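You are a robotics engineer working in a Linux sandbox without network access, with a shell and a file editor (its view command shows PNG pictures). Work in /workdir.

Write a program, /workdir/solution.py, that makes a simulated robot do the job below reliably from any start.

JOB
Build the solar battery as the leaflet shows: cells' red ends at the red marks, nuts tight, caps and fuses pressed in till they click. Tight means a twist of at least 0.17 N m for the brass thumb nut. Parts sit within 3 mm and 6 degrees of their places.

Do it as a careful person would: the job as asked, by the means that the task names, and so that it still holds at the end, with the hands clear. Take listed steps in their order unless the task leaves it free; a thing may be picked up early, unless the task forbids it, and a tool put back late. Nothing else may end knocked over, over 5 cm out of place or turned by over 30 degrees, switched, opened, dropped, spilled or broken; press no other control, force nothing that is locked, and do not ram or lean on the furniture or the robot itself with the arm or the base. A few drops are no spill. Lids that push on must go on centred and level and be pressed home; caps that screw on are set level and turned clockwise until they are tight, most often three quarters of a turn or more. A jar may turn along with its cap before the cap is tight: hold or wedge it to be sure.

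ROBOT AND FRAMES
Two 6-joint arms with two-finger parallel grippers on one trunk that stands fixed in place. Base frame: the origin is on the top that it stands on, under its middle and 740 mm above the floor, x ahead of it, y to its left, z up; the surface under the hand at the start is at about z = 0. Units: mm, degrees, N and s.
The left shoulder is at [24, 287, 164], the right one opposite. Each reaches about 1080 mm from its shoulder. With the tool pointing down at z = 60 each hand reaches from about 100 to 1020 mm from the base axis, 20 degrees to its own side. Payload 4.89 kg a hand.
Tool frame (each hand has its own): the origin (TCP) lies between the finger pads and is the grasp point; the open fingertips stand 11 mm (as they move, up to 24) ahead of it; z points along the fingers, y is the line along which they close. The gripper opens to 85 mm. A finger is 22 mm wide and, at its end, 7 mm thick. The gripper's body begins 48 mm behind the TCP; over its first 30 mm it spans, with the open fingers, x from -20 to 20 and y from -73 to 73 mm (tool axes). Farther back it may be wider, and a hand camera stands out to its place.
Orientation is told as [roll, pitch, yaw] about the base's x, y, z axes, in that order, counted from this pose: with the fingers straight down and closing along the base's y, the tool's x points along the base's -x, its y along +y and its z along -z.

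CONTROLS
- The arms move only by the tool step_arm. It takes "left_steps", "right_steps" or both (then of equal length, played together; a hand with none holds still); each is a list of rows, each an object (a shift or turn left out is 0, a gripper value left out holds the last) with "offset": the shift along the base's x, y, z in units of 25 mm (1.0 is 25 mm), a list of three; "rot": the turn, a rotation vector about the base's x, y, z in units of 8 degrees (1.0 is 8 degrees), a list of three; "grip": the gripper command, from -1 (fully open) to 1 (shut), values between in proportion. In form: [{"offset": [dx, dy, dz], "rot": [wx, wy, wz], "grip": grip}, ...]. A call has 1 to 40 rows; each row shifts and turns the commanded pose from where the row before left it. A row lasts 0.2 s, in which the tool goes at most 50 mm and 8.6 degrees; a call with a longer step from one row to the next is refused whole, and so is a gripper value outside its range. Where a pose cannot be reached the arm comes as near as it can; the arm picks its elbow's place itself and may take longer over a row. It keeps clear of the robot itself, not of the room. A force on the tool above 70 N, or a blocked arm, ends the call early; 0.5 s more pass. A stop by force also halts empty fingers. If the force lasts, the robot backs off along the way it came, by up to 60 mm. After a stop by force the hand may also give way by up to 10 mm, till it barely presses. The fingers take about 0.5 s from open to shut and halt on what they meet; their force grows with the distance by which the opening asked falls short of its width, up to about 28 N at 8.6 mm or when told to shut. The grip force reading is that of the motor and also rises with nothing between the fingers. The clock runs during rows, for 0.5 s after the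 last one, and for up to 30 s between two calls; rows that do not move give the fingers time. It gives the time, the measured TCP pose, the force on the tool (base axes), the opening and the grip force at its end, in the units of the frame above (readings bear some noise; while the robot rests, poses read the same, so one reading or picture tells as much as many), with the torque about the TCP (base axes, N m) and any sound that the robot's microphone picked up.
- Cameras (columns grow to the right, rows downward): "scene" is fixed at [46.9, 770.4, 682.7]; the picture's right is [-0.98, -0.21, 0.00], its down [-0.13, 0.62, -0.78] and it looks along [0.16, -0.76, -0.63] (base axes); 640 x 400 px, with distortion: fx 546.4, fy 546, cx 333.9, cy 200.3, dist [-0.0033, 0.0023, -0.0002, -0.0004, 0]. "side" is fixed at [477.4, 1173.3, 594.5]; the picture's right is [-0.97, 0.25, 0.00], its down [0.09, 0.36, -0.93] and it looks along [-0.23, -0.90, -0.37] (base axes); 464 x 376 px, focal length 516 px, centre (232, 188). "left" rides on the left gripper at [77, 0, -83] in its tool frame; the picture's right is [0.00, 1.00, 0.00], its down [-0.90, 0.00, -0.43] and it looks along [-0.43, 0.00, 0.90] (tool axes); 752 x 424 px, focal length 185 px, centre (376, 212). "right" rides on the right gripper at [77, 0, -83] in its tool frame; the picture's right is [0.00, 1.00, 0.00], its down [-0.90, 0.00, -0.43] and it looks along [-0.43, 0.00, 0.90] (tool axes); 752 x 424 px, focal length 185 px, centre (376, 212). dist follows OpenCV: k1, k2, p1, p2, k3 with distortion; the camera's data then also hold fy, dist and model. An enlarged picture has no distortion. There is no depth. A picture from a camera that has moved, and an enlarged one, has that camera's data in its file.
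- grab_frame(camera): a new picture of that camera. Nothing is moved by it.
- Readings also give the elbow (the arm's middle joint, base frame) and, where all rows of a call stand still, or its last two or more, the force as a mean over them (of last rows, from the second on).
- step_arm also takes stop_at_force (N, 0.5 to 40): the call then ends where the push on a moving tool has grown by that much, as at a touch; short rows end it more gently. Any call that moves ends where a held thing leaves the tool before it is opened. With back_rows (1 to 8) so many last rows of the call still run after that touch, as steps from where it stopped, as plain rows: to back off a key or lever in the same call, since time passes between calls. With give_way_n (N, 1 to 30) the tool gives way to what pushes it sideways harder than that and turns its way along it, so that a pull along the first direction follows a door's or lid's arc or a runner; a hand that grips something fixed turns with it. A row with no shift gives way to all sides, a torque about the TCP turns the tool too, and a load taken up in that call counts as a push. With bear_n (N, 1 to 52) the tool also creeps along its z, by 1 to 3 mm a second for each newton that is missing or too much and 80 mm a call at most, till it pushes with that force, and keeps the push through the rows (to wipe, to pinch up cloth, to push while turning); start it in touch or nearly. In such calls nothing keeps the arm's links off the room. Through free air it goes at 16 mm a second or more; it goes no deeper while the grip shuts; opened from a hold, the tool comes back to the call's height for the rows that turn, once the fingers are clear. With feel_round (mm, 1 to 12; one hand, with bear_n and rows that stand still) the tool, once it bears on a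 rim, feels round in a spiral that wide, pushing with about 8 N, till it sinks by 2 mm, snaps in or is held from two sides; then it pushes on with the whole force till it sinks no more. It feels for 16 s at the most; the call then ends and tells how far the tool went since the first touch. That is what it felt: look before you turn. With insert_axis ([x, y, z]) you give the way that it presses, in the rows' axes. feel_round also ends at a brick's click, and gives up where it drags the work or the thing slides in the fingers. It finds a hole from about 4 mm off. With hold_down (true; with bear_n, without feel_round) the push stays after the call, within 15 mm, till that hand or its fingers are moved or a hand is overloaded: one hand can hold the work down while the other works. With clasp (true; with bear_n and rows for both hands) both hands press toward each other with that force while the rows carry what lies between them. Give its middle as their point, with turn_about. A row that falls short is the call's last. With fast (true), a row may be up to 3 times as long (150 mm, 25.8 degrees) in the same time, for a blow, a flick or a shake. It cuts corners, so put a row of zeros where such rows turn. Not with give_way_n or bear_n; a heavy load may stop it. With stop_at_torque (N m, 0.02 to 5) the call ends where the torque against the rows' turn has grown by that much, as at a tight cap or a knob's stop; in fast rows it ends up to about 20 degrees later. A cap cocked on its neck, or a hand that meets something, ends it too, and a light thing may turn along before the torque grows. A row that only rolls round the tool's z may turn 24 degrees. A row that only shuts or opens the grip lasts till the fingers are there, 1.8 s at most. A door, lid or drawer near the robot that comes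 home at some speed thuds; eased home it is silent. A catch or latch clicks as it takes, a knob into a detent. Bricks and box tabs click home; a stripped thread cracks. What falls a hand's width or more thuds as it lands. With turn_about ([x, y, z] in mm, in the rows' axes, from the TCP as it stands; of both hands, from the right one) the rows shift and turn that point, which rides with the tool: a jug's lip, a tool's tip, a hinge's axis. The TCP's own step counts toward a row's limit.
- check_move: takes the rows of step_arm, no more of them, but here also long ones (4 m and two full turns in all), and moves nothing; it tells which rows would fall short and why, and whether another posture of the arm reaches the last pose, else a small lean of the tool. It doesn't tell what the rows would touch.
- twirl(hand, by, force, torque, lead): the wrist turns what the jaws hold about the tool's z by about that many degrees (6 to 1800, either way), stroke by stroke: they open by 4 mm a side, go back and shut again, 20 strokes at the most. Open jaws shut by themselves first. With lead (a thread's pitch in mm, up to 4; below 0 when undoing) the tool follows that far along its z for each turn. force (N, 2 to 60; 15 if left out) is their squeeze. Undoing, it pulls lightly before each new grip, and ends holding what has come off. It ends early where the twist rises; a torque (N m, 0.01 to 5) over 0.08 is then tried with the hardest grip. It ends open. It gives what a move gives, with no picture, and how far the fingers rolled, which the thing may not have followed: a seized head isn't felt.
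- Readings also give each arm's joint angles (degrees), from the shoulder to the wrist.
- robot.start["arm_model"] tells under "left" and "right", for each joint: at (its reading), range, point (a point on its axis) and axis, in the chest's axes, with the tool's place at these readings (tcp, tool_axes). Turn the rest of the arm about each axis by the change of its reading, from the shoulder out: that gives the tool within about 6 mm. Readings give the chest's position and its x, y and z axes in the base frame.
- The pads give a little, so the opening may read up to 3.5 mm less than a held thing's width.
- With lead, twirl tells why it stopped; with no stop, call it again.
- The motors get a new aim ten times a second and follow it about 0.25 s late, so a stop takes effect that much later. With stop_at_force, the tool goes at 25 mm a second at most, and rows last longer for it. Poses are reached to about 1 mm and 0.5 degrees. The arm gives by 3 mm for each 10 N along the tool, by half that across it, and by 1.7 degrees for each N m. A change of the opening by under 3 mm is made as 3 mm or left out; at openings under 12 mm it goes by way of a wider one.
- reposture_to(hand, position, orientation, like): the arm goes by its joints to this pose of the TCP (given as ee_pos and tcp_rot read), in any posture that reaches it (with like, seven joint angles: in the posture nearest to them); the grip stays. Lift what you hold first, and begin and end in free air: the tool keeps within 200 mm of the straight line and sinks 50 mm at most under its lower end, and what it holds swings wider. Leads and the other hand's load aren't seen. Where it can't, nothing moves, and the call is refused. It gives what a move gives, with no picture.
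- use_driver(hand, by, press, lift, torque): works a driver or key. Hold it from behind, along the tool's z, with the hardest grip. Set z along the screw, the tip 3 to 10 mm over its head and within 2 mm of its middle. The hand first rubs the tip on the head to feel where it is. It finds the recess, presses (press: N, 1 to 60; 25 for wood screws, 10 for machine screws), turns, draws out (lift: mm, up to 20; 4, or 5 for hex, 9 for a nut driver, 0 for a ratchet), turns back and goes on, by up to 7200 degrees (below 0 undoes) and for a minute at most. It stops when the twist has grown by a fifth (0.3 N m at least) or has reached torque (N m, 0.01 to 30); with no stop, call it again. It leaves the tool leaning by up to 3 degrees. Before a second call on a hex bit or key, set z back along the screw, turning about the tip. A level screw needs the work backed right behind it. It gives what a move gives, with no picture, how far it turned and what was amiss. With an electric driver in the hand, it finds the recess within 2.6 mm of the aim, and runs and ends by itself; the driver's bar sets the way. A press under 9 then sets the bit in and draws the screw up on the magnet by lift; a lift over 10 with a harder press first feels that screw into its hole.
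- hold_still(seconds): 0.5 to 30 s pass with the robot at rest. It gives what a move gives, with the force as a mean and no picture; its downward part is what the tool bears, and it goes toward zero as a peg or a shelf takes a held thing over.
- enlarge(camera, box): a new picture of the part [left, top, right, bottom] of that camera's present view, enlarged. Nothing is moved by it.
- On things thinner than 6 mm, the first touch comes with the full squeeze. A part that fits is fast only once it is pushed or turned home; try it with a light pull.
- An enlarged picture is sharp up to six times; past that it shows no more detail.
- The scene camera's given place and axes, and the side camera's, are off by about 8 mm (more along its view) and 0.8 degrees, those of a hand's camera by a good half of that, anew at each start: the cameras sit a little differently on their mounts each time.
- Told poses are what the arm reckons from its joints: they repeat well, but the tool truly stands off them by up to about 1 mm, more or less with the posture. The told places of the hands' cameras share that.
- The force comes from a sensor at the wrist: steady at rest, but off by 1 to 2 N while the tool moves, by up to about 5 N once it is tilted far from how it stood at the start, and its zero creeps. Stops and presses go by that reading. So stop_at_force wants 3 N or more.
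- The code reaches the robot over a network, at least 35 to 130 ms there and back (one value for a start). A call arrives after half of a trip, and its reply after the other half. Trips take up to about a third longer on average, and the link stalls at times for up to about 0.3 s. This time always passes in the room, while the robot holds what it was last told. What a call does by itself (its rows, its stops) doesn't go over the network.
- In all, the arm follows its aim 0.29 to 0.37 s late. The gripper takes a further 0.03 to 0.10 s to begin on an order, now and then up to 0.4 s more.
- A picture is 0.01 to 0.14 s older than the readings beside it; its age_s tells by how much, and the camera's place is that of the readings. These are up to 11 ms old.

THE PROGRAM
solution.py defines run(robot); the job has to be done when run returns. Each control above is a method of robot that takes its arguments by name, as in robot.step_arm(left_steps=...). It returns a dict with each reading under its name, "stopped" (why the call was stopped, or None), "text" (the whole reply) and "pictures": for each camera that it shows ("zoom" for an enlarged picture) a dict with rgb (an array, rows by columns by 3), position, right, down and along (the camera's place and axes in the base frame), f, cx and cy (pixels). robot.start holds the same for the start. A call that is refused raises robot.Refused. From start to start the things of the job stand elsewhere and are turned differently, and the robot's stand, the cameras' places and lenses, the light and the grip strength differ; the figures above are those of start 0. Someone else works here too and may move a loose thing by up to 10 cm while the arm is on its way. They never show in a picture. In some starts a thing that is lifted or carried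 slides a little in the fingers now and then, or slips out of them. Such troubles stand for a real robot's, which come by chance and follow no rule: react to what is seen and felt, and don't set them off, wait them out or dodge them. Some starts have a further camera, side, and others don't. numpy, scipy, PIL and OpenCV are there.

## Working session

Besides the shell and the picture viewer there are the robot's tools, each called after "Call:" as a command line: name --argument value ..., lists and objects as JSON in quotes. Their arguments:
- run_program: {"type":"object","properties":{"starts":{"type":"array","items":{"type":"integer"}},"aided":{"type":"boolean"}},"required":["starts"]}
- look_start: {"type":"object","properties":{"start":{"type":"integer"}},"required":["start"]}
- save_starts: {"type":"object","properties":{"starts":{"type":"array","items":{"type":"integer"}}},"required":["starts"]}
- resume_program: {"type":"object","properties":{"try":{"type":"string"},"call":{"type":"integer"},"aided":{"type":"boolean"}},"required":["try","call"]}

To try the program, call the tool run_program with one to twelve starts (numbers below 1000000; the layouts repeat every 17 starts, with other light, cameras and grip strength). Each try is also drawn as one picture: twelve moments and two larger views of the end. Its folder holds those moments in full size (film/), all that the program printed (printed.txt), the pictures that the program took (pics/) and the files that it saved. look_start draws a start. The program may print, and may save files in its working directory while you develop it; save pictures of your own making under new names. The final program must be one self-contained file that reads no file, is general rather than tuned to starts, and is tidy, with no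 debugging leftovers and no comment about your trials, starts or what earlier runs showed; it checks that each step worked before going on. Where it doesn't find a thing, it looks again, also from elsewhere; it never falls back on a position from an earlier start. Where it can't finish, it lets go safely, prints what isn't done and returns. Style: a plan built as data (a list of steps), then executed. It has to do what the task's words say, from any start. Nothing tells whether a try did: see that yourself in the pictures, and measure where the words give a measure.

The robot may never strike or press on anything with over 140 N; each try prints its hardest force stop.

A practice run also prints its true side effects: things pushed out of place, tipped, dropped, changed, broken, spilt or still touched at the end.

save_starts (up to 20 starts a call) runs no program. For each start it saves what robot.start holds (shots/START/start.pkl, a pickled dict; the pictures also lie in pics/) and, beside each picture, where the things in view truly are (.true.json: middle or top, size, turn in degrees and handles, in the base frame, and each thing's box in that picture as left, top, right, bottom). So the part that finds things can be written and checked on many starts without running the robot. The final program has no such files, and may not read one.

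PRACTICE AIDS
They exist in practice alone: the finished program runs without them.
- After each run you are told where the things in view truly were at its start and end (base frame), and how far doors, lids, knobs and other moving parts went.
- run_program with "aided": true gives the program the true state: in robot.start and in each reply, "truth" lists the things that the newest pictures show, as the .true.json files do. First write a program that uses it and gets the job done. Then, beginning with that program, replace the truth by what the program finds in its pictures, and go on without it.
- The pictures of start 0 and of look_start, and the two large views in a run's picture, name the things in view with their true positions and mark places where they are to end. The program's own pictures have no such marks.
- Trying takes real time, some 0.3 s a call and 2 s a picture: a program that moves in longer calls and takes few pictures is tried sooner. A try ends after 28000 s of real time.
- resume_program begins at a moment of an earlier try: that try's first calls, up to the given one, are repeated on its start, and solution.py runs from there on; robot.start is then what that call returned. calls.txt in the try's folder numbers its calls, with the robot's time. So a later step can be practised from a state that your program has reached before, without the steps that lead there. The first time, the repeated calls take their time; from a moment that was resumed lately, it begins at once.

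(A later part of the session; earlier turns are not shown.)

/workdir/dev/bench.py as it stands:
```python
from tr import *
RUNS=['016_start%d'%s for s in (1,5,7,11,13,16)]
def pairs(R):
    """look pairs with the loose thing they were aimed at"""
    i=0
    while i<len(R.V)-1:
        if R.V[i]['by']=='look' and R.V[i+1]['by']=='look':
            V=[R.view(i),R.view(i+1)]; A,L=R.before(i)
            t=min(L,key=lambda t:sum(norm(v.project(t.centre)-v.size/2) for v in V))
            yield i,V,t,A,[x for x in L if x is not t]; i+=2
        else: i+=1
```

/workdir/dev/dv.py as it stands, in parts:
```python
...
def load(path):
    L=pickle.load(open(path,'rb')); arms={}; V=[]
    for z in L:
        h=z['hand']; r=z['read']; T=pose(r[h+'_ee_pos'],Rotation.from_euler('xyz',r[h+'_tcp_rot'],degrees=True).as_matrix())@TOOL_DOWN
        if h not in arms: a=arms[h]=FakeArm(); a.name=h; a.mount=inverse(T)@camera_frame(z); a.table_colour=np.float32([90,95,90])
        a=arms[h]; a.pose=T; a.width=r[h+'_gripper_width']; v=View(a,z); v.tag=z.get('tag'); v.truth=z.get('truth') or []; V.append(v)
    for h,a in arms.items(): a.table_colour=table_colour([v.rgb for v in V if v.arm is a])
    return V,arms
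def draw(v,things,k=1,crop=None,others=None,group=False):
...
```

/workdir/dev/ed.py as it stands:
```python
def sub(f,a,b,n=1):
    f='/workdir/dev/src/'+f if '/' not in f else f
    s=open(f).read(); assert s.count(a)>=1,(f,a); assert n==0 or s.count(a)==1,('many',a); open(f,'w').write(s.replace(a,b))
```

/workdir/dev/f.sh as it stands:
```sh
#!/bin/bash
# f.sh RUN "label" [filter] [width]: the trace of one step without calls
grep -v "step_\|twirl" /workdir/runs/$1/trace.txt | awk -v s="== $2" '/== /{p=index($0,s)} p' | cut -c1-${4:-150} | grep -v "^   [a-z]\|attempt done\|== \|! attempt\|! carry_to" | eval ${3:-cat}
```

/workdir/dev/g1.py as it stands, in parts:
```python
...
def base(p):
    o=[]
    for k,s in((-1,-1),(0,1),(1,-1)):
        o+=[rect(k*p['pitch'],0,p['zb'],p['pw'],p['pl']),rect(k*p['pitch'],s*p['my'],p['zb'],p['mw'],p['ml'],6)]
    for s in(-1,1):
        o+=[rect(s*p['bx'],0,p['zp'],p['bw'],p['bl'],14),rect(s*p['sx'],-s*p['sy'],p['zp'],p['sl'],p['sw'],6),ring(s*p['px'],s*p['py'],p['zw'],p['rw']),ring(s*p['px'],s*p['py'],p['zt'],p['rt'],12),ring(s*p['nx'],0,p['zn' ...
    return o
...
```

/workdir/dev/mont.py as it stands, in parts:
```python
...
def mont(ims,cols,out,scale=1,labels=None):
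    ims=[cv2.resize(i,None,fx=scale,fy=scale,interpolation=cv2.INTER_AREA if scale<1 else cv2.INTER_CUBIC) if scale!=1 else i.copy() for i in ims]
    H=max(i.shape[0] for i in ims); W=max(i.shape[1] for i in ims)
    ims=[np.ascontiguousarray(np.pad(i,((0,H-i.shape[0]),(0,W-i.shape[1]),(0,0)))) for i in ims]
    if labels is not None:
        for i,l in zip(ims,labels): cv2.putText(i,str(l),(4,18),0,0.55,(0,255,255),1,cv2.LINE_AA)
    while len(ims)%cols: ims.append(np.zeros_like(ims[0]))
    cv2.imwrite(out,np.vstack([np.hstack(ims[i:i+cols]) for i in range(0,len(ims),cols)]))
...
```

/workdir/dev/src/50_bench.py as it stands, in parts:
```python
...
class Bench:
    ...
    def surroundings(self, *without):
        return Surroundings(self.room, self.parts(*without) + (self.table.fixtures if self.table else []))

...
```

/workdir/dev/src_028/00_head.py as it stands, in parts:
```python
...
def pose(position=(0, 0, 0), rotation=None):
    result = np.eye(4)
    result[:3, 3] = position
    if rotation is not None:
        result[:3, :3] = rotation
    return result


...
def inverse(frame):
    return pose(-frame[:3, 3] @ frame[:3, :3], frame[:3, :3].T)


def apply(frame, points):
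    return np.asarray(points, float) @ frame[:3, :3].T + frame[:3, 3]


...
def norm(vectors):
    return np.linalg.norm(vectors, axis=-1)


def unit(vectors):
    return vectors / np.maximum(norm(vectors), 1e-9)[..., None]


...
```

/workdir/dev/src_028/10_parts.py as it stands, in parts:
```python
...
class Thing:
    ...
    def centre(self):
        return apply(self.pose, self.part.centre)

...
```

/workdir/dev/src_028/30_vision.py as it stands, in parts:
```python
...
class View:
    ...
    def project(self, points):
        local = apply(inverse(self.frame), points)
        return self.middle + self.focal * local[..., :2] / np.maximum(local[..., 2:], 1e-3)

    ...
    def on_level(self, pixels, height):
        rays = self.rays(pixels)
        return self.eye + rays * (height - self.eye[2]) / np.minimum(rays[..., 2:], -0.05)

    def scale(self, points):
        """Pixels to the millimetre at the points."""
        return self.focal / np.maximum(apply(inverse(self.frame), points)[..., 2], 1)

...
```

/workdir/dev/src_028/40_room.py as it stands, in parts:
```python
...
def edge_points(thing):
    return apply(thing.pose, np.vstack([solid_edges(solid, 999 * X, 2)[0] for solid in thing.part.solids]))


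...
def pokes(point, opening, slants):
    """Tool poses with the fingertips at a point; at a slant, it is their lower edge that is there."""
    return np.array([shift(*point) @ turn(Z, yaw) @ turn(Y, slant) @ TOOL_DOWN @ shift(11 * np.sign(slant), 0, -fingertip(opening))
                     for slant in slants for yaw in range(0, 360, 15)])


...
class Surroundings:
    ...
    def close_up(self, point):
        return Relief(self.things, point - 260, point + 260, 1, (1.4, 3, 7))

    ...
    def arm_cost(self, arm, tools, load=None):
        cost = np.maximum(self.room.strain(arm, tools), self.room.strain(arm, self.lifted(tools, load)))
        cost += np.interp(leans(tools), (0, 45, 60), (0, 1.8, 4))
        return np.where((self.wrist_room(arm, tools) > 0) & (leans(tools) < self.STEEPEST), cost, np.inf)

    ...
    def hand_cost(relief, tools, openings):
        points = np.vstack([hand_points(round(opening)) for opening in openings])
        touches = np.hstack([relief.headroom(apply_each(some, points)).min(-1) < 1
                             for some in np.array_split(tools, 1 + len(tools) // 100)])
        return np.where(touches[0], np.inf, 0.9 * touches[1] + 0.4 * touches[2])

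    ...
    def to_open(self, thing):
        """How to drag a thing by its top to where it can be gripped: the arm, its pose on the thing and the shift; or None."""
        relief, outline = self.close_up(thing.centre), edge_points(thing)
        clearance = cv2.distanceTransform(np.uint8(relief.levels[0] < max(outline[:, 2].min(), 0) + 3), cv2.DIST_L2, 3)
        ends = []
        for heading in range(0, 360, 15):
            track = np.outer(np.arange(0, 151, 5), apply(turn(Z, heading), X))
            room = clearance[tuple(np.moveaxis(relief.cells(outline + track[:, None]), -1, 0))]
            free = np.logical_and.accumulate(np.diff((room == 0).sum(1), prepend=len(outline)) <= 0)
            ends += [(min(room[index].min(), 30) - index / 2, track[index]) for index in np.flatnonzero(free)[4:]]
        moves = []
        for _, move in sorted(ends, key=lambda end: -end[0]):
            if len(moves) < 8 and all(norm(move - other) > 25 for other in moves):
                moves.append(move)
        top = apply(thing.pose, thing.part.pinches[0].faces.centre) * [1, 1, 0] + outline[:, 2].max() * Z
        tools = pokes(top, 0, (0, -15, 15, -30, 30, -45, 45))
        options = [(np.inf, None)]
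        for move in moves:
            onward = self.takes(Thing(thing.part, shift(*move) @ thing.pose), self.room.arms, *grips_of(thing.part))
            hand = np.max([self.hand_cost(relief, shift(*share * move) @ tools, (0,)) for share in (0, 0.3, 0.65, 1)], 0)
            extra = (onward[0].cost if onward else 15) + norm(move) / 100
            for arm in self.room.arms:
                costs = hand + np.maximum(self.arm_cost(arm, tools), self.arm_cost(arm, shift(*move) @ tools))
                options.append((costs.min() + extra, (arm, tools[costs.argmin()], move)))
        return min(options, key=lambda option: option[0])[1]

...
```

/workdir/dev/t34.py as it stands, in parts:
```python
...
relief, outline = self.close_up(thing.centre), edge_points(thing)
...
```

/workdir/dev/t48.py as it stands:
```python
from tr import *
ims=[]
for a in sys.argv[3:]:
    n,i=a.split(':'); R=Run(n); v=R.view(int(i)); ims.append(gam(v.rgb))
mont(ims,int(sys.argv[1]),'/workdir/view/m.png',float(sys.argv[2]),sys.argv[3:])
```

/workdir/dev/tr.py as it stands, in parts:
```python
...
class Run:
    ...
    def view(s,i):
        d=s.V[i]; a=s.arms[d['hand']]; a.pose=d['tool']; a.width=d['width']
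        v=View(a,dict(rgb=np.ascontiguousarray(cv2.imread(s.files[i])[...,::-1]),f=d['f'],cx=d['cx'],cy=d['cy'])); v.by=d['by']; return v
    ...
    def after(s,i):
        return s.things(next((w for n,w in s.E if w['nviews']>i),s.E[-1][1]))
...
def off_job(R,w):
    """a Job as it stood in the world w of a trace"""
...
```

```bash
cd /workdir/dev; ./f.sh 028_start167 "second orange" "cat" 150 | head -30; ./f.sh 028_start168 "black busbar" "cat" 150 | head -30;  ./f.sh 028_start164 "nut" "grep -v 'check\|line_up base\|choose'" 150 | tail -32
```

```text
[c367 v87]   inspect orange busbar(325.0,485.0,10.6 t0 y-0 q0.69) -> orange busbar(325.4,485.5,10.3 t0 y0 q0.75) cpu1.7
[c367 v87]   choose left cost 0.77  lean 0.04 0.06 open 35.00 to [357.6,63.6,87.8] cpu0.1
[c373 v88]   picked orange busbar(324.8,485.5,10.6 t0 y0 q0.92) w 18.90
[c375 v88]   INJECT 9.57 524.90
[c378 v88]   ! line_up what was held has slipped out
[c379 v88]   seek orange busbar(357.8,64.4,122.2 t0 y91 q0.92)
[c386 v90]   ! check the orange busbar isn't in its seat
[c400 v94]   inspect orange busbar(357.8,64.4,104.5 t0 y91 q0.92) -> orange busbar(330.5,90.2,41.1 t0 y90 q0.83) cpu4.7
[c400 v94]   seek done 14
[c406 v96]   inspect orange busbar(330.5,90.2,41.1 t0 y90 q0.83) -> orange busbar(330.5,90.3,40.6 t0 y90 q0.80) cpu1.7
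[c406 v96]   choose None
[c406 v96]   ! drag the orange busbar can't be reached
[c412 v98]   inspect orange busbar(330.5,90.3,40.6 t0 y90 q0.60) -> orange busbar(330.5,90.3,40.7 t0 y90 q0.80) cpu1.6
[c412 v98]   choose None
[c412 v98]   ! drag the orange busbar can't be reached
[c418 v100]   inspect orange busbar(330.5,90.3,40.7 t0 y90 q0.60) -> orange busbar(330.4,90.2,41.0 t0 y90 q0.77) cpu3.4
[c418 v100]   choose None
[c418 v100]   ! drag the orange busbar can't be reached
[c424 v102]   inspect orange busbar(330.4,90.2,41.0 t0 y90 q0.57) -> orange busbar(330.5,90.3,41.0 t0 y91 q0.77) cpu2.4
[c424 v102]   choose None
[c424 v102]   ! drag the orange busbar can't be reached
[c430 v104]   inspect orange busbar(330.5,90.3,41.0 t0 y91 q0.57) -> orange busbar(330.4,90.2,40.9 t0 y91 q0.76) cpu2.2
[c430 v104]   choose None
[c430 v104]   ! drag the orange busbar can't be reached
[c436 v106]   inspect orange busbar(330.4,90.2,40.9 t0 y91 q0.56) -> orange busbar(330.3,90.3,40.3 t0 y91 q0.76) cpu2.3
[c436 v106]   choose None
[c436 v106]   ! drag the orange busbar can't be reached
[c442 v108]   inspect orange busbar(330.3,90.3,40.3 t0 y91 q0.56) -> orange busbar(330.6,90.1,40.4 t0 y91 q0.79) cpu2.2
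[c442 v108]   choose None
[c442 v108]   ! drag the orange busbar can't be reached
[c596 v134]   inspect black busbar(324.9,275.0,11.5 t0 y0 q0.78) -> black busbar(324.8,275.0,10.9 t0 y-0 q0.84) cpu0.4
[c596 v134]   choose left cost 0.75  lean 0.02 0.04 open 35.00 to [387.6,17.2,88.] cpu0.1
[c602 v135]   picked black busbar(324.9,274.8,11.0 t0 y-0 q0.86) w 18.80
[c604 v135]   INJECT 167.89 444.50
[c606 v135]   ! line_up what was held has slipped out
[c607 v135]   seek black busbar(301.2,0.9,70.7 t0 y-79 q0.86)
[c620 v139]   inspect black busbar(301.2,0.9,5.1 t0 y-79 q0.86) -> black busbar(257.3,21.1,9.6 t90 y-73 q0.72) cpu1.6
[c620 v139]   seek done 14
[c626 v141]   inspect black busbar(257.3,21.1,9.6 t90 y-73 q0.72) -> black busbar(257.5,21.1,10.3 t90 y-73 q0.72) cpu0.6
[c626 v141]   choose right cost 10.10 staged lean 30.00 60.00 open 85 to [240.,-100.,5.5] cpu1.9
[c634 v142]   picked black busbar(257.3,20.3,9.5 t90 y-73 q0.81) w 70.00
[c636 v142]   INJECT 71.89 115.08
[c639 v142]   seek black busbar(250.2,-39.9,53.4 t52 y-35 q0.81)
[c654 v146]   ! inspect the black busbar is not where it was
[c654 v146]   seek done 0
[c692 v158] survey cpu30 base(432.6,-54.5,50.7 t0 y100 q0.73) back 540.00 3 
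[c700 v160]   ! inspect the black busbar is not where it was
[c738 v172] survey cpu46 base(433.2,-54.0,50.7 t0 y100 q0.73) back 540.00 3 
[c744 v174]   ! inspect the black busbar is not where it was
[c784 v186] survey cpu38 base(433.1,-54.4,50.7 t0 y100 q0.73) back 540.00 3 
[c792 v188]   ! inspect the black busbar is not where it was
[c830 v200] survey cpu27 base(432.4,-54.7,50.6 t0 y100 q0.73) back 540.00 3 
[c836 v202]   ! inspect the black busbar is not where it was
[c876 v214] survey cpu31 base(432.5,-54.7,50.6 t0 y100 q0.73) back 540.00 3 
[c884 v216]   ! inspect the black busbar is not where it was
[c922 v228] survey cpu35 base(433.2,-53.6,50.6 t0 y100 q0.73) back 540.00 3 
[c928 v230]   ! inspect the black busbar is not where it was
[c968 v242] survey cpu32 base(433.0,-54.6,50.7 t0 y100 q0.73) back 540.00 3 
[c976 v244]   ! inspect the black busbar is not where it was
[c1014 v256] survey cpu28 base(432.6,-54.4,50.7 t0 y100 q0.73) back 540.00 3 
[c1615 v303]   picked thumb nut(187.8,382.8,10.1 t90 y-104 q0.77) w 22.10
[c1628 v305]   inspect thumb nut(220.0,40.0,10.1 t90 y150 q0.77) -> thumb nut(220.0,40.1,10.6 t90 y150 q0.71) cpu2.0
[c1634 v306]   picked thumb nut(219.7,40.2,11.1 t90 y150 q0.78) w 22.10
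[c1636 v306]   INJECT 78.91 312.46
[c1638 v306]   ! line_up what was held has slipped out
[c1639 v306]   seek thumb nut(381.6,-86.4,137.7 t12 y94 q0.78)
[c1662 v312]   inspect thumb nut(381.6,-86.4,106.7 t12 y94 q0.78) -> thumb nut(227.9,-61.5,10.4 t56 y-158 q0.87) cpu25.6
[c1662 v312]   seek done 13
[c1670 v314]   inspect thumb nut(227.9,-61.5,10.4 t56 y-158 q0.87) -> thumb nut(228.0,-61.7,8.7 t55 y-148 q0.65) cpu8.5
[c1676 v315]   picked thumb nut(228.3,-61.2,8.5 t55 y-147 q0.82) w 22.40
[c1678 v315]   INJECT 34.46 306.00
[c1680 v315]   ! line_up what was held has slipped out
[c1681 v315]   seek thumb nut(423.2,-111.7,150.4 t0 y90 q0.82)
[c1712 v323]   ! inspect the thumb nut is not where it was
[c1712 v323]   seek done 0
[c1750 v335] survey cpu23 base(389.9,-59.5,50.7 t0 y-90 q0.69) back 544.00 3 
[c1768 v341]   ! inspect the thumb nut is not where it was
[c1808 v353] survey cpu31 base(389.9,-60.1,50.6 t0 y-90 q0.69) back 544.00 3 
[c1828 v359]   ! inspect the thumb nut is not where it was
[c1861 v367]   ! inspect the thumb nut is not where it was
[c1899 v379] survey cpu25 base(389.9,-59.9,50.7 t0 y-90 q0.69) back 544.00 3 
[c1913 v383]   ! inspect the thumb nut is not where it was
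[c1950 v393]   ! inspect the thumb nut is not where it was
[c1984 v403]   ! inspect the thumb nut is not where it was
[c2024 v415] survey cpu14 base(390.0,-59.8,50.7 t0 y-90 q0.69) back 544.00 3 
[c2054 v423]   ! inspect the thumb nut is not where it was
[c2076 v429]   ! inspect the thumb nut is not where it was
[c2114 v441] survey cpu28 base(389.9,-59.6,50.7 t0 y-90 q0.69) back 544.00 3 
[c2152 v451]   ! inspect the thumb nut is not where it was
[c2192 v463] survey cpu32 base(390.0,-59.5,50.7 t0 y-90 q0.69) back 544.00 3 
[c2210 v469]   ! inspect the thumb nut is not where it was
[c2210 v469] FAILED nut 6
```

```bash
cd /workdir/dev; python3 t48.py 3 0.62 028_start167:94 028_start167:95 028_start168:142 028_start168:144 028_start168:145 028_start168:158 028_start164:316 028_start164:319 028_start164:320; grep -A16 "v158\] survey" ../runs/028_start168/trace.txt | cut -c1-100; grep -n "FAILED" ../runs/028_start16[478]/trace.txt
```

```text
[c692 v158] survey cpu30 base(432.6,-54.5,50.7 t0 y100 q0.73) back 540.00 3 
   guard(364.4,-425.2,40.2 t0 y-180 q0.81)
   orange busbar(240.5,-38.0,6.8 t180 y126 q0.63)
   yellow fuse(491.2,-260.0,23.5 t0 y90 q0.79)
   thumb nut(239.7,-259.8,16.0 t0 y5 q0.84)
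   thumb nut(147.2,126.6,7.3 t0 y-1 q0.81)
   green fuse(447.1,-260.3,23.4 t0 y90 q0.76)
   thumb nut(290.5,-243.1,15.8 t0 y-8 q0.83)
   thumb nut(156.1,73.2,9.5 t0 y-3 q0.74)
   thumb nut(198.7,280.4,8.4 t0 y15 q0.74)
   thumb nut(73.9,305.2,8.6 t0 y17 q0.81)
   red cap(334.6,-275.1,16.2 t0 y3 q0.82)
   black cap(395.1,-260.0,15.9 t0 y-25 q0.81)
[c694 v158]      r step_ 24  [341.3,-707.7,269.8] [0.3,-0.1,-32.4] F [0.3,0.3,-0.3] w 85.10
[c696 v158]      l step_ 28  [525.7,-113.5,208.9] [0.2,0.3,-60.] F [0.1,-0.1,0.6] w 85.10
[c699 v159]      l step_ 12  [373.9,-60.7,209.1] [0.1,0.2,-60.] F [0.1,-0.3,0.4] w 85.10
[c700 v160]   ! inspect the black busbar is not where it was
../runs/028_start164/trace.txt:454:[c571 v129] FAILED clamp bar
../runs/028_start164/trace.txt:780:[c952 v190] FAILED first orange busbar
../runs/028_start164/trace.txt:1063:[c1279 v242] FAILED black busbar
../runs/028_start164/trace.txt:1682:[c2210 v469] FAILED nut 6
../runs/028_start164/trace.txt:2008:[c2665 v576] FAILED black cap
../runs/028_start164/trace.txt:3161:[c3952 v694] FAILED guard
../runs/028_start167/trace.txt:400:[c478 v120] FAILED second orange busbar
../runs/028_start168/trace.txt:904:[c1222 v320] FAILED black busbar
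```

View /workdir/view/m.png

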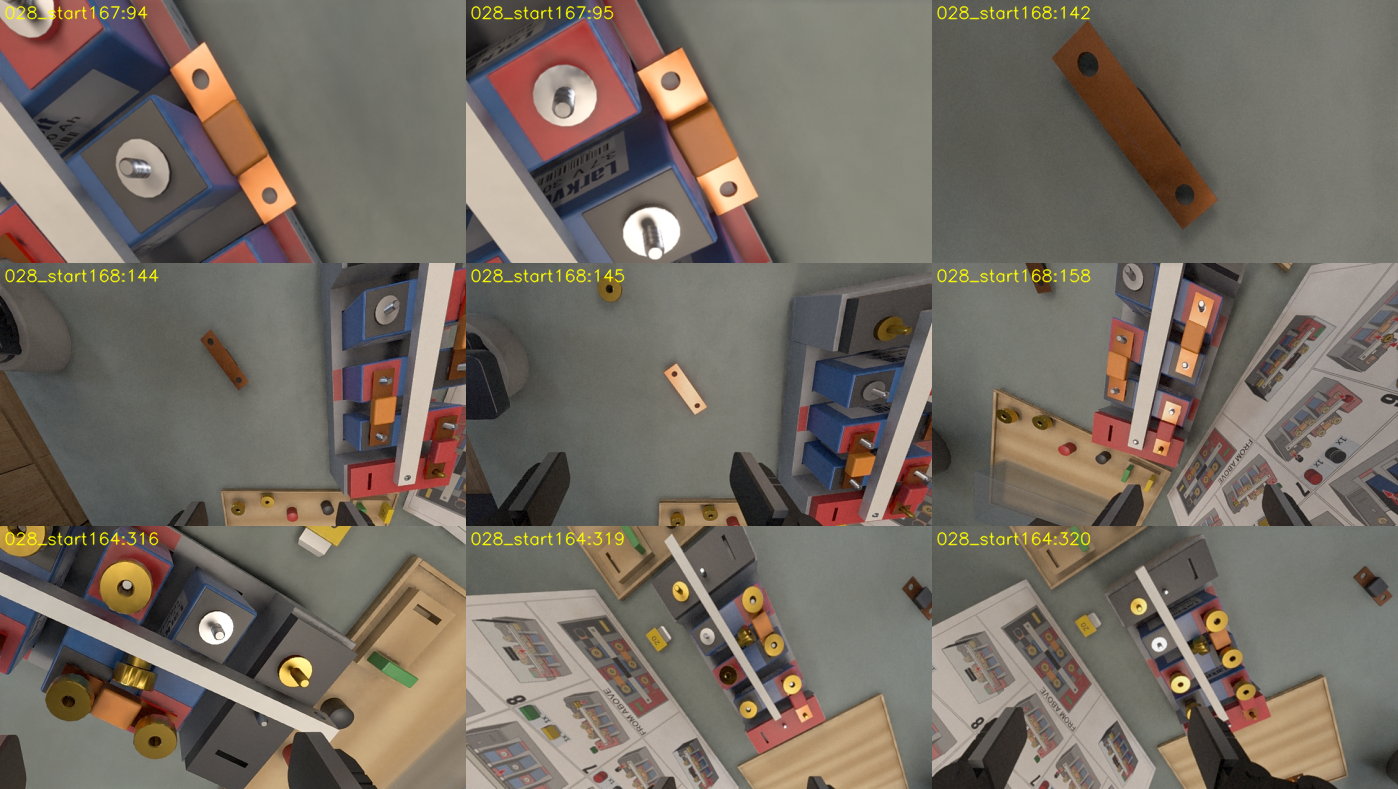

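```bash
cd /workdir/dev; grep -H "inspect.*-> [a-z]* busbar([^)]* t1[5-8][0-9] " ../runs/0*/trace.txt | sed 's/.*runs\///; s/\/trace.txt//; s/inspect.*->//' | awk '{k=$1" "$3; if(!(s[k]++)) print}' | sort -u -k1.1,1.12 | cut -c1-110 | head -30
```

```text
015_start12:[c200 v65]    orange busbar(200.5,-19.5,-0.4 t180 y30 q0.48) cpu0.5
025_start13:[c844 v198]    red busbar(319.3,356.4,12.2 t179 y42 q0.66) cpu6.9
025_start16:[c835 v192]    orange busbar(318.5,-27.4,86.1 t164 y-79 q0.64) cpu3.0
025_start6:[c1146 v279]    orange busbar(246.5,38.5,5.0 t180 y48 q0.72) cpu6.0
025_start8:[c470 v117]    red busbar(242.9,28.7,5.3 t179 y170 q0.62) cpu1.3
028_start169:[c450 v103]    orange busbar(485.7,87.7,6.7 t175 y115 q0.75) cpu2.1
```

```bash
cd /workdir/dev; python3 t48.py 3 0.55 025_start13:196 025_start13:197 025_start6:277 025_start6:278 025_start8:115 025_start8:116 028_start169:101 028_start169:102 028_start168:143
```

```text
(no output)
```

View /workdir/view/m.png

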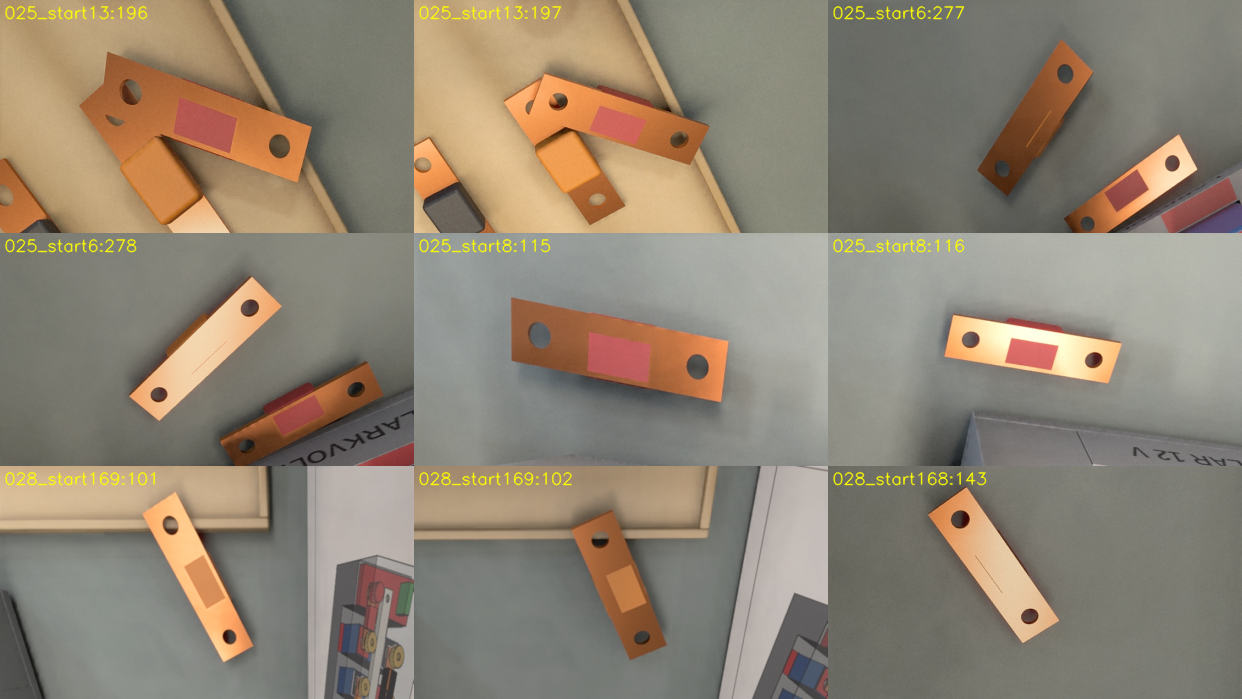

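```bash
cd /workdir/dev; cat > t64.py <<'E'
from tr import *
if sys.argv[1].endswith('pkl'):
    name,w,p0=pickle.load(open(sys.argv[1],'rb')); R=Run(name); j=off_job(R,w); th=j.loose[-1]; th.pose=p0
else:
    R=Run(sys.argv[1]); w=next(w for n,w in R.E if n=='choose' and w['calls']>=int(sys.argv[2])); j=off_job(R,w); th=j.loose[-1]
print(th.part.name,th.centre.round(),'in base',apply(inverse(j.base.pose),th.centre).round(1),'base',j.base.centre.round(),j.base.pose[:2,0].round(2))
S=j.surroundings(th); relief=S.close_up(th.centre); outline=edge_points(th)
top = apply(th.pose, th.part.pinches[0].faces.centre) * [1, 1, 0] + outline[:, 2].max() * Z
for sl in (0,-15,15,-30,30,-45,45,-60,60):
    tools=pokes(top,0,(sl,)); h=S.hand_cost(relief,tools,(0,)); 
    print(sl,'hand',''.join('.' if np.isinf(c) else 'o' for c in h),*[a.name+' '+''.join('.' if np.isinf(c) else str(min(int(c),9)) for c in S.arm_cost(a,tools)) for a in j.arms])
print(S.to_open(th))
E
python3 t64.py 028_start167 400; python3 t64.py /tmp/pl_027_start155_4_1.pkl
```

```text
orange busbar [330.  90.  41.] in base [ -0.7 -59.2  40.6] base [390.  90.  51.] [ 0. -1.]
0 hand ........................ left 000000000..0000000000000 right 000000000000000..0000000
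-15 hand ........................ left 000000000..1000000000000 right 000000000000000..0000000
15 hand ........................ left 0000000001.0000000000000 right 000000000000000..0000000
-30 hand ........................ left 111111111...111111111111 right 11111111111111...1111111
30 hand ........................ left 1111111111.1111111111111 right 111111111111111..1111111
-45 hand ........................ left 111111................11 right 111111................21
45 hand ........................ left ...........2111111...... right ..........21112..1......
-60 hand ........................ left ....3..................4 right ......................43
60 hand ........................ left ...........4....3....... right ..........43............
None
red busbar [245.  -2.  10.] in base [-91.9  72.1   9.5] base [337. -74.  51.] [1. 0.]
0 hand ........................ left 00000000..00000000000000 right 000000000000000..0000000
-15 hand ........................ left 00000000..00000000000000 right 000000000000000..0000000
15 hand ........................ left 00000000..00000000000000 right 000000000000000..0000000
-30 hand ........................ left 11...........11111111111 right 11...........1...1111111
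30 hand ........................ left .1111111..1111.......... right .1111111111111..........
-45 hand ........................ left 2.............1111111111 right 2.................221123
45 hand ........................ left ..111111..212........... right ..11112211232...........
-60 hand ........................ left ..............4333...54. right .74.................43..
60 hand ........................ left ..3333....4............. right ..3333..33...74.........
None
```

```bash
cd /workdir/dev; cat > /tmp/e.py <<'E'
from ed import sub
sub('40_room.py','''        tools = pokes(top, 0, (0, -15, 15, -30, 30, -45, 45))
        options = [(np.inf, None)]
        for move in moves:
''','''        options = [(np.inf, None)]
        for move in moves:
            tools = pokes(top + 3 * unit(move), 0, (0, -2, 2, -15, 15, -30, 30, -45, 45))
''')
E
PYTHONPATH=. python3 /tmp/e.py; python3 t64.py 028_start167 400 | tail -5; python3 t64.py /tmp/pl_027_start155_4_1.pkl | tail -5
```

```text
         9.03216001e+01],
       [ 3.48994967e-02,  0.00000000e+00, -9.99390827e-01,
         7.02757082e+01],
       [ 0.00000000e+00,  0.00000000e+00,  0.00000000e+00,
         1.00000000e+00]]), array([-6.00000000e+01,  7.34788079e-15,  0.00000000e+00]))
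         9.63704403e+00],
       [-3.48994967e-02,  0.00000000e+00, -9.99390827e-01,
         4.35957909e+01],
       [ 0.00000000e+00,  0.00000000e+00,  0.00000000e+00,
         1.00000000e+00]]), array([31.81980515, 31.81980515,  0.        ]))
```

```bash
cd /workdir/dev; cat t58.py; cat t11.py | head -40; cat t18.py | head -40; tail -12 /tmp/t11_new.txt; tail -12 /tmp/t18_new.txt
```

```text
"""recognise benchmark on the last close look of each recorded inspect"""
from tr import *
import re,dv
from multiprocessing import Pool
def one(d):
    R=Run(d.split('/')[-1]); out=[]; j=None; n=0; hunts=[0]
    f=Hunt.finds
    def g(s): hunts[0]+=1; return f(s)
    Hunt.finds=g; t00=time.process_time()
    for l in open(d+'/trace.txt'):
        m=re.match(r'\[c\d+ v(\d+)\]   inspect .*-> (.*?)\((.*?) t(\d+) .*q([\d.]+)',l)
        if m:
            i=int(m[1])-2; V=[R.view(i),R.view(i+1)]; c=np.array(eval(m[3])); w=R.V[i]['world']
            if j is None: j=off_job(R,w); tab=j.table
            A,L=R.things(w); j.base=A[0]; j.mounted={next(s for s in PLAN if s.label==l):t for (l,_,_),t in zip(w['mounted'],A[1:])}
            cand=[t for t in L if t.part.name==m[2] and norm(t.centre-c)<30]
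            if not cand: continue
            t=min(cand,key=lambda t:norm(t.centre-c)); j.loose=[x for x in L if x is not t]; h=hunts[0]; t0=time.process_time(); n+=1
            F=j.recognise(t,V,18); a=[x for x in F if x.part is t.part]; b=max(a,key=standing,default=None)
            if b is None or len(F)>1 or norm(b.centre-c)>1.5 or hunts[0]>h:
                out.append(f"{d.split('/')[-1]} {i} {'HUNT' if hunts[0]>h else ''} {time.process_time()-t0:.0f}s was {m[2]}({m[3]} t{m[4]} q{m[5]}) -> "+' '.join(D(x) for x in F))
    Hunt.finds=f
    return out+[f'{d[-12:]} {n} inspects {hunts[0]} hunts {time.process_time()-t00:.0f}s']
with Pool(2) as P:
    for o in P.imap(one,sorted(sum([glob.glob('/workdir/runs/'+g) for g in sys.argv[1:]],[]))):
        print('\n'.join(o),flush=True)
"""close-look benchmark: every pair -> identify as inspect would"""
from bench import *
res={}
for n in (sys.argv[1:] or RUNS):
    R=Run(n); T=Table([R.view(i) for i in range(next(i for i,v in enumerate(R.V) if v['by']!='sweep'))]); t0=time.process_time()
    for i,V,t,A,L in pairs(R):
        fam=[f for f in FAMILIES if t.part in f]; c=t.centre
        r=identify(fam,V,A+L,lambda v,p:{T.level(v.on_level(p,10))} if norm(v.on_level(p,c[2])-c)<t.part.radius+18 else (),12)
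        r=[e for e in r if e.support>SURE+2/e.part.radius and not any(overlap(e,o) for o in L)]
        res[n,i]=[(e.part.name,e.pose,e.support) for e in r]
        D=lambda t:f"{t.part.name}({t.centre[0]:.0f},{t.centre[1]:.0f},{t.centre[2]:.1f} t{t.tilt:.0f} q{t.support:.2f})"
        if len(r)!=1 or r[0].part is not t.part or r[0].support<.6 or norm(r[0].centre-c)>5 or 2<r[0].tilt: print(n[9:],i,D(t),'->',*map(D,r))
    print('cpu',round(time.process_time()-t0))
pickle.dump(res,open('t11.pkl','wb'))
"""survey benchmark against close-look results + truth"""
from bench import *
import json
D=lambda t:f"{t.part.name}({t.centre[0]:.0f},{t.centre[1]:.0f},{t.centre[2]:.0f} t{t.tilt:.0f} q{t.support:.2f})"
for n in (sys.argv[1:] or RUNS+['015_start0','015_start3','015_start12']):
    R=Run(n); idx=[]
    for i,v in enumerate(R.V):
        if v['by']!='sweep': break
        idx.append(i)
    V=[R.view(i) for i in idx]; w=next(w for e,w in R.E if e=='survey'); A,_=R.things(w); t0=time.process_time()
    T=Table(V); L=identify(FAMILIES,V,A,lambda v,q:{T.level(p)} if (p:=v.on_level(q,10))[0]<T.back-3 and abs(p[1]-A[0].centre[1])<620 else ())
    s=int(n.split('start')[1]); truth=truth_things(sum((json.load(open(f))['things'] for f in glob.glob(f'/workdir/shots/{s%17}/pics/*.true.json')),[]))
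    want={p:sum(st.part is p for st in PLAN) for p in PARTS.values() if p is not BASE}
    print(n,'cpu',round(time.process_time()-t0),'back',T.back,len(T.fixtures),'min q',*[round(min([t.support for t in sorted([t for t in L if t.part is p],key=lambda t:-t.support)[:k]]or[0]),2) for p,k in want.items()])
    print('   missed',[D(t) for t in truth if t.part is not BASE and not any(x.part is t.part and norm(x.centre-t.centre)<8 for x in L)],[p.name for p,k in want.items() if sum(t.part is p for t in L)<k])
    print('   extra',*[D(t) for p,k in want.items() for t in sorted([t for t in L if t.part is p],key=lambda t:-t.support)[k:]])
    print('   odd',*[D(t) for p,k in want.items() for t in sorted([t for t in L if t.part is p],key=lambda t:-t.support)[:k] if t.tilt>3])
cpu 22
13 40 clamp bar(549,66,11.7 t90 q0.46) ->
13 46 green fuse(438,-216,8.2 t106 q0.70) -> green fuse(437,-216,9.5 t107 q0.80)
13 56 clamp bar(371,-315,11.9 t0 q0.48) -> clamp bar(364,-315,11.4 t0 q0.96)
cpu 15
16 42 clamp bar(544,28,12.1 t90 q0.49) ->
16 44 red cap(554,-100,24.1 t101 q0.53) ->
16 46 yellow fuse(492,-165,6.0 t90 q0.55) -> yellow fuse(492,-166,4.6 t90 q0.74)
16 48 black cap(556,-211,20.8 t100 q0.48) ->
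16 50 thumb nut(244,-219,9.4 t0 q0.70) -> thumb nut(243,-219,10.0 t6 q0.87)
16 56 green fuse(449,-260,16.7 t0 q0.46) -> green fuse(448,-260,23.5 t0 q0.89)
cpu 17
015_start0 cpu 26 back 540.0 3 min q 0.79 0.91 0.68 0.84 0.84 0.81 0.82 0.89 0.72 0.77 0.7
   missed [] []
   extra
   odd green fuse(477,-192,2 t90 q0.77) yellow fuse(487,-116,2 t90 q0.70)
015_start3 cpu 31 back 540.0 3 min q 0.85 0.8 0.65 0.88 0.85 0.74 0.77 0.84 0.69 0.78 0.7
   missed [] []
   extra
   odd yellow fuse(488,-186,6 t90 q0.70)
015_start12 cpu 24 back 540.0 3 min q 0.84 0.95 0.67 0.49 0.69 0.65 0.69 0.84 0.74 0.78 0.73
   missed [] []
   extra black cap(434,100,9 t90 q0.51)
   odd yellow fuse(502,-206,4 t90 q0.73)
```

```bash
cd /workdir/dev; for s in 165 169; do ./f.sh 028_start$s "black cap" "grep -v 'line_up base\|seek done'" 135 | head -48; echo; done
```

```text
[c1493 v337]   inspect black cap(413.1,-19.3,100.1 t82 y93 q0.54) -> black cap(417.1,-15.8,89.6 t64 y-8 q0.61) cpu7.3
[c1493 v337]   choose None
[c1493 v337]   ! drag the black cap can't be reached
[c1499 v339]   inspect black cap(417.1,-15.8,89.6 t64 y-8 q0.41) -> black cap(417.2,-15.7,89.9 t66 y-10 q0.61) cpu6.8
[c1499 v339]   choose None
[c1499 v339]   ! drag the black cap can't be reached
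[c1505 v341]   inspect black cap(417.2,-15.7,89.9 t66 y-10 q0.41) -> black cap(417.6,-16.4,89.0 t77 y157 q0.63) cpu6.8
[c1505 v341]   choose None
[c1511 v341]   drag None black cap(317.6,-16.4,89.0 t77 y157 q0.63) cpu2.2
[c1520 v343]   inspect black cap(396.1,-259.8,14.5 t0 y-33 q0.67) -> black cap(395.9,-259.7,15.0 t0 y-32 q0.73) cpu1.2
[c1520 v343]   choose right cost 0.48  lean 0.00 0.09 open 36.00 to [477.3,-140.7,90.5] cpu0.8
[c1526 v344]   picked black cap(396.3,-259.7,15.0 t0 y-32 q0.92) w 19.40
[c1528 v344]   INJECT 4.07 189.45
[c1530 v344]   ! line_up what was held has slipped out
[c1531 v344]   seek black cap(476.8,-140.7,126.6 t0 y91 q0.92)
[c1540 v346]   check [1.2,0.8,5.1,-0.2,-5.5,-0.] 0.32 base [1.9,0.5,0.6,-0.,0.1,-0.4] 0.72
[c1560 v352]   inspect black cap(478.9,-139.6,105.0 t5 y91 q0.32) -> black cap(536.8,-224.4,11.0 t180 y0 q0.77) cpu13.0
[c1572 v356]   ! inspect the black cap is not where it was
[c1578 v358]   inspect black cap(536.8,-224.4,11.0 t180 y0 q0.77) -> black cap(536.7,-224.4,11.0 t180 y-5 q0.77) cpu1.1
[c1578 v358]   choose None
[c1584 v358]   drag None black cap(536.7,-354.4,11.0 t180 y-5 q0.77) cpu4.6
[c1591 v360]   inspect black cap(536.7,-354.4,11.0 t180 y-5 q0.77) -> black cap(539.0,-351.3,9.0 t47 y163 q0.62) cpu5.5
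[c1591 v360]   choose right cost 10.36 staged lean 14.30 60.00 open 28.00 to [280.,-160.,1.] cpu6.6
[c1597 v361]   picked black cap(539.1,-351.2,8.9 t46 y165 q0.51) w 18.70
[c1599 v361]   INJECT 139.93 383.59
[c1602 v361]   seek black cap(309.4,-233.3,42.4 t36 y-164 q0.51)
[c1615 v365]   inspect black cap(309.4,-233.3,23.3 t36 y-164 q0.51) -> black cap(328.4,-262.5,16.3 t94 y-21 q0.67) cpu11.5
[c1621 v367]   inspect black cap(328.4,-262.5,16.3 t94 y-21 q0.67) -> black cap(328.6,-262.3,16.0 t94 y-29 q0.68) cpu5.8
[c1621 v367]   choose right cost 2.48 staged lean 4.20 0.00 open 36.00 to [287.5,-55.6,10.] cpu1.3
[c1627 v368]   picked black cap(328.6,-262.6,15.8 t93 y-28 q0.64) w 19.40
[c1640 v370]   inspect black cap(280.4,-60.2,9.9 t90 y-60 q0.64) -> black cap(279.8,-60.5,10.0 t92 y-59 q0.82) cpu1.1
[c1640 v370]   choose left cost 6.24  lean 47.00 44.96 open 36.00 to [478.6,-140.4,91.2] cpu7.1
[c1648 v371]   picked black cap(279.5,-60.3,10.1 t92 y-60 q0.68) w 18.40
[c1729 v375]   inspect black cap(279.3,-59.7,9.8 t92 y-59 q0.80) -> black cap(280.1,-59.5,10.4 t94 y-59 q0.82) cpu1.1
[c1729 v375]   choose left cost 6.56  lean 49.01 45.03 open 36.00 to [478.7,-140.8,91.4] cpu6.2
[c1737 v376]   picked black cap(279.7,-59.8,10.3 t94 y-61 q0.69) w 18.70
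[c1818 v380]   inspect black cap(279.5,-59.0,10.5 t94 y-61 q0.79) -> black cap(280.6,-58.5,10.5 t94 y-60 q0.79) cpu1.1
[c1818 v380]   choose left cost 6.67  lean 49.47 45.01 open 36.00 to [478.7,-140.8,91.4] cpu7.3
[c1826 v381]   picked black cap(280.2,-58.8,10.4 t94 y-62 q0.68) w 18.40
[c1907 v385]   inspect black cap(280.7,-58.3,10.9 t94 y-62 q0.81) -> black cap(281.2,-57.9,10.0 t95 y-61 q0.78) cpu1.1
[c1907 v385]   choose left cost 6.81  lean 49.99 45.02 open 36.00 to [478.7,-140.8,91.4] cpu6.7
[c1915 v386]   picked black cap(281.1,-58.1,10.0 t95 y-62 q0.69) w 18.40
[c1996 v390]   inspect black cap(280.8,-57.5,9.8 t95 y-62 q0.79) -> black cap(281.0,-57.5,8.9 t96 y-60 q0.79) cpu1.0
[c1996 v390]   choose left cost 7.45  lean 50.87 44.97 open 36.00 to [478.5,-140.9,91.3] cpu6.0
[c2004 v391]   picked black cap(280.9,-56.4,9.3 t95 y-62 q0.71) w 18.40
[c2083 v395]   inspect black cap(281.1,-56.4,9.2 t95 y-63 q0.80) -> black cap(281.2,-56.7,9.4 t95 y-62 q0.79) cpu1.2
[c2083 v395]   choose left cost 7.53  lean 50.46 44.97 open 36.00 to [478.2,-140.9,91.4] cpu7.1
[c2091 v396]   picked black cap(281.2,-56.9,9.5 t95 y-64 q0.71) w 18.40

[c1127 v231]   inspect black cap(418.3,-243.7,15.0 t0 y18 q0.75) -> black cap(418.1,-244.1,14.8 t0 y10 q0.81) cpu0.4
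[c1127 v231]   choose right cost 0.88  lean 0.01 0.05 open 36.00 to [291.1,53.1,91.] cpu0.6
[c1133 v232]   picked black cap(418.3,-244.3,15.0 t0 y10 q0.75) w 19.50
[c1135 v232]   INJECT 124.37 726.06
[c1137 v232]   ! line_up what was held has slipped out
[c1138 v232]   seek black cap(289.2,116.0,98.3 t0 y137 q0.75)
[c1153 v236]   inspect black cap(289.2,116.0,19.3 t0 y137 q0.75) -> black cap(288.3,139.9,15.4 t0 y-6 q0.76) cpu2.5
[c1161 v238]   inspect black cap(288.3,139.9,15.4 t0 y-6 q0.76) -> black cap(288.4,140.3,15.3 t0 y15 q0.74) cpu1.2
[c1161 v238]   choose right cost 0.45  lean 0.00 0.05 open 36.00 to [291.1,53.1,91.] cpu0.6
[c1167 v239]   picked black cap(288.5,140.6,15.4 t0 y15 q0.74) w 20.10
[c1169 v239]   INJECT 3.77 150.68
[c1171 v239]   ! line_up what was held has slipped out
[c1172 v239]   seek black cap(291.1,53.3,126.8 t0 y2 q0.74)
[c1181 v241]   ! check the black cap isn't in its seat
[c1199 v247]   inspect black cap(291.1,53.3,109.9 t0 y2 q0.74) -> black cap(250.8,91.8,10.6 t84 y-65 q0.74) cpu19.6
[c1205 v249]   inspect black cap(250.8,91.8,10.6 t84 y-65 q0.74) -> black cap(250.5,91.7,10.7 t83 y-66 q0.72) cpu0.3
[c1205 v249]   choose left cost 6.50 staged lean 18.35 0.00 open 25.50 to [164.4,27.5,10.] cpu1.3
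[c1209 v250]   ! pick the black cap has been moved
[c1216 v252]   inspect black cap(250.5,91.2,11.3 t80 y-64 q0.44) -> black cap(251.0,91.5,11.0 t86 y-63 q0.77) cpu1.1
[c1216 v252]   choose left cost 6.18 staged lean 4.04 0.00 open 33.50 to [164.4,27.5,10.] cpu1.3
[c1220 v253]   ! pick the black cap has been moved
[c1227 v255]   inspect black cap(250.5,91.6,11.0 t86 y-62 q0.39) -> black cap(251.0,91.3,9.9 t85 y-63 q0.73) cpu1.2
[c1227 v255]   choose left cost 6.00 staged lean 15.37 0.00 open 25.50 to [164.4,27.5,10.] cpu1.5
[c1231 v256]   ! pick the black cap has been moved
[c1238 v258]   inspect black cap(250.8,91.0,10.3 t84 y-62 q0.38) -> black cap(250.2,92.1,11.6 t83 y-64 q0.70) cpu0.3
[c1238 v258]   choose left cost 6.20 staged lean 16.13 0.00 open 25.50 to [164.4,27.5,10.] cpu1.4
[c1242 v259]   ! pick the black cap has been moved
[c1249 v261]   inspect black cap(250.0,91.9,11.8 t83 y-63 q0.43) -> black cap(251.0,91.3,8.1 t90 y29 q0.67) cpu1.2
[c1249 v261]   choose right cost 8.85 staged lean 21.08 15.00 open 36.00 to [155.6,-87.5,10.] cpu1.3
[c1257 v262]   picked black cap(250.9,91.8,7.9 t90 y30 q0.52) w 21.60
[c1272 v264]   inspect black cap(160.6,-79.8,7.7 t90 y150 q0.52) -> black cap(160.6,-80.2,10.9 t88 y57 q0.77) cpu0.9
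[c1272 v264]   choose left cost 6.13  lean 27.67 60.06 open 36.00 to [291.,53.,91.1] cpu1.5
[c1276 v265]   ! pick the black cap has been moved
[c1283 v267]   inspect black cap(160.4,-80.1,11.0 t88 y56 q0.45) -> black cap(160.2,-80.2,10.8 t90 y-121 q0.74) cpu0.9
[c1283 v267]   choose left cost 10.67 staged lean 33.26 60.00 open 36.00 to [160.,-20.,1.] cpu5.4
[c1289 v268]   picked black cap(160.3,-79.7,10.0 t91 y-122 q0.79) w 19.20
[c1304 v270]   inspect black cap(159.4,-20.1,12.1 t0 y120 q0.79) -> black cap(159.9,-19.4,10.7 t0 y13 q0.78) cpu1.1
[c1304 v270]   choose right cost 0.45  lean 0.02 0.07 open 36.00 to [291.,53.,91.1] cpu1.0
[c1310 v271]   picked black cap(159.6,-19.1,10.8 t0 y13 q0.91) w 18.90
[c1387 v275]   inspect black cap(159.9,-19.5,9.1 t0 y13 q0.88) -> black cap(161.6,-20.2,11.2 t180 y22 q0.82) cpu0.5
[c1387 v275]   choose right cost 8.73 staged lean 30.00 60.00 open 36.00 to [155.6,47.5,12.] cpu1.2
[c1393 v276]   picked black cap(161.6,-20.2,11.1 t180 y22 q0.84) w 19.20
[c1410 v278]   inspect black cap(159.8,40.2,10.7 t90 y29 q0.84) -> black cap(159.4,41.1,11.4 t90 y32 q0.77) cpu0.9
[c1410 v278]   choose left cost 5.13  lean 44.96 45.00 open 36.00 to [291.3,53.6,91.2] cpu5.6
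[c1416 v279]   picked black cap(161.1,41.7,11.4 t90 y29 q0.89) w 20.10
[c1419 v279]   ! line_up what was held has slipped out
[c1420 v279]   seek black cap(239.2,43.1,104.9 t35 y41 q0.89)
[c1433 v283]   ! inspect the black cap is not where it was
```

```bash
cd /workdir/dev; cat > t65.py <<'E'
"""crops round the loose thing: t65.py cols half RUN:i[:o] ... (o = overlay)"""
from tr import *
ims=[];labs=[];Rs={};H=float(sys.argv[2])
for a in sys.argv[3:]:
    n,i,*o=a.split(':'); R=Rs.setdefault(n,None) or Run(n); Rs[n]=R; v=R.view(int(i)); A,L=R.after(int(i))
    c=v.on_level(v.size/2.,10); t=min(L,key=lambda t:norm(v.project(t.centre)-v.size/2.)) if L else None
    p=v.project(t.centre); s=v.scale(t.centre)*H; im=draw(v,[t] if o else [],1)
    M=np.array([[130/s,0,130-p[0]*130/s],[0,130/s,130-p[1]*130/s]]); im=cv2.warpAffine(im,M,(260,260))
    im=np.uint8(255*(im/255.)**0.7); ims.append(im); labs.append(f'{n[-3:]}:{i} t{t.tilt:.0f}')
mont(ims,int(sys.argv[1]),'/workdir/view/m.png',1,labs)
E
python3 t65.py 6 20 028_start169:{229,230,236,237,247,248,249,262,263,265,266,268,269,273,274,276,277} 028_start165:{356,357,368,369,370,365,366}
```

```text
(no output)
```

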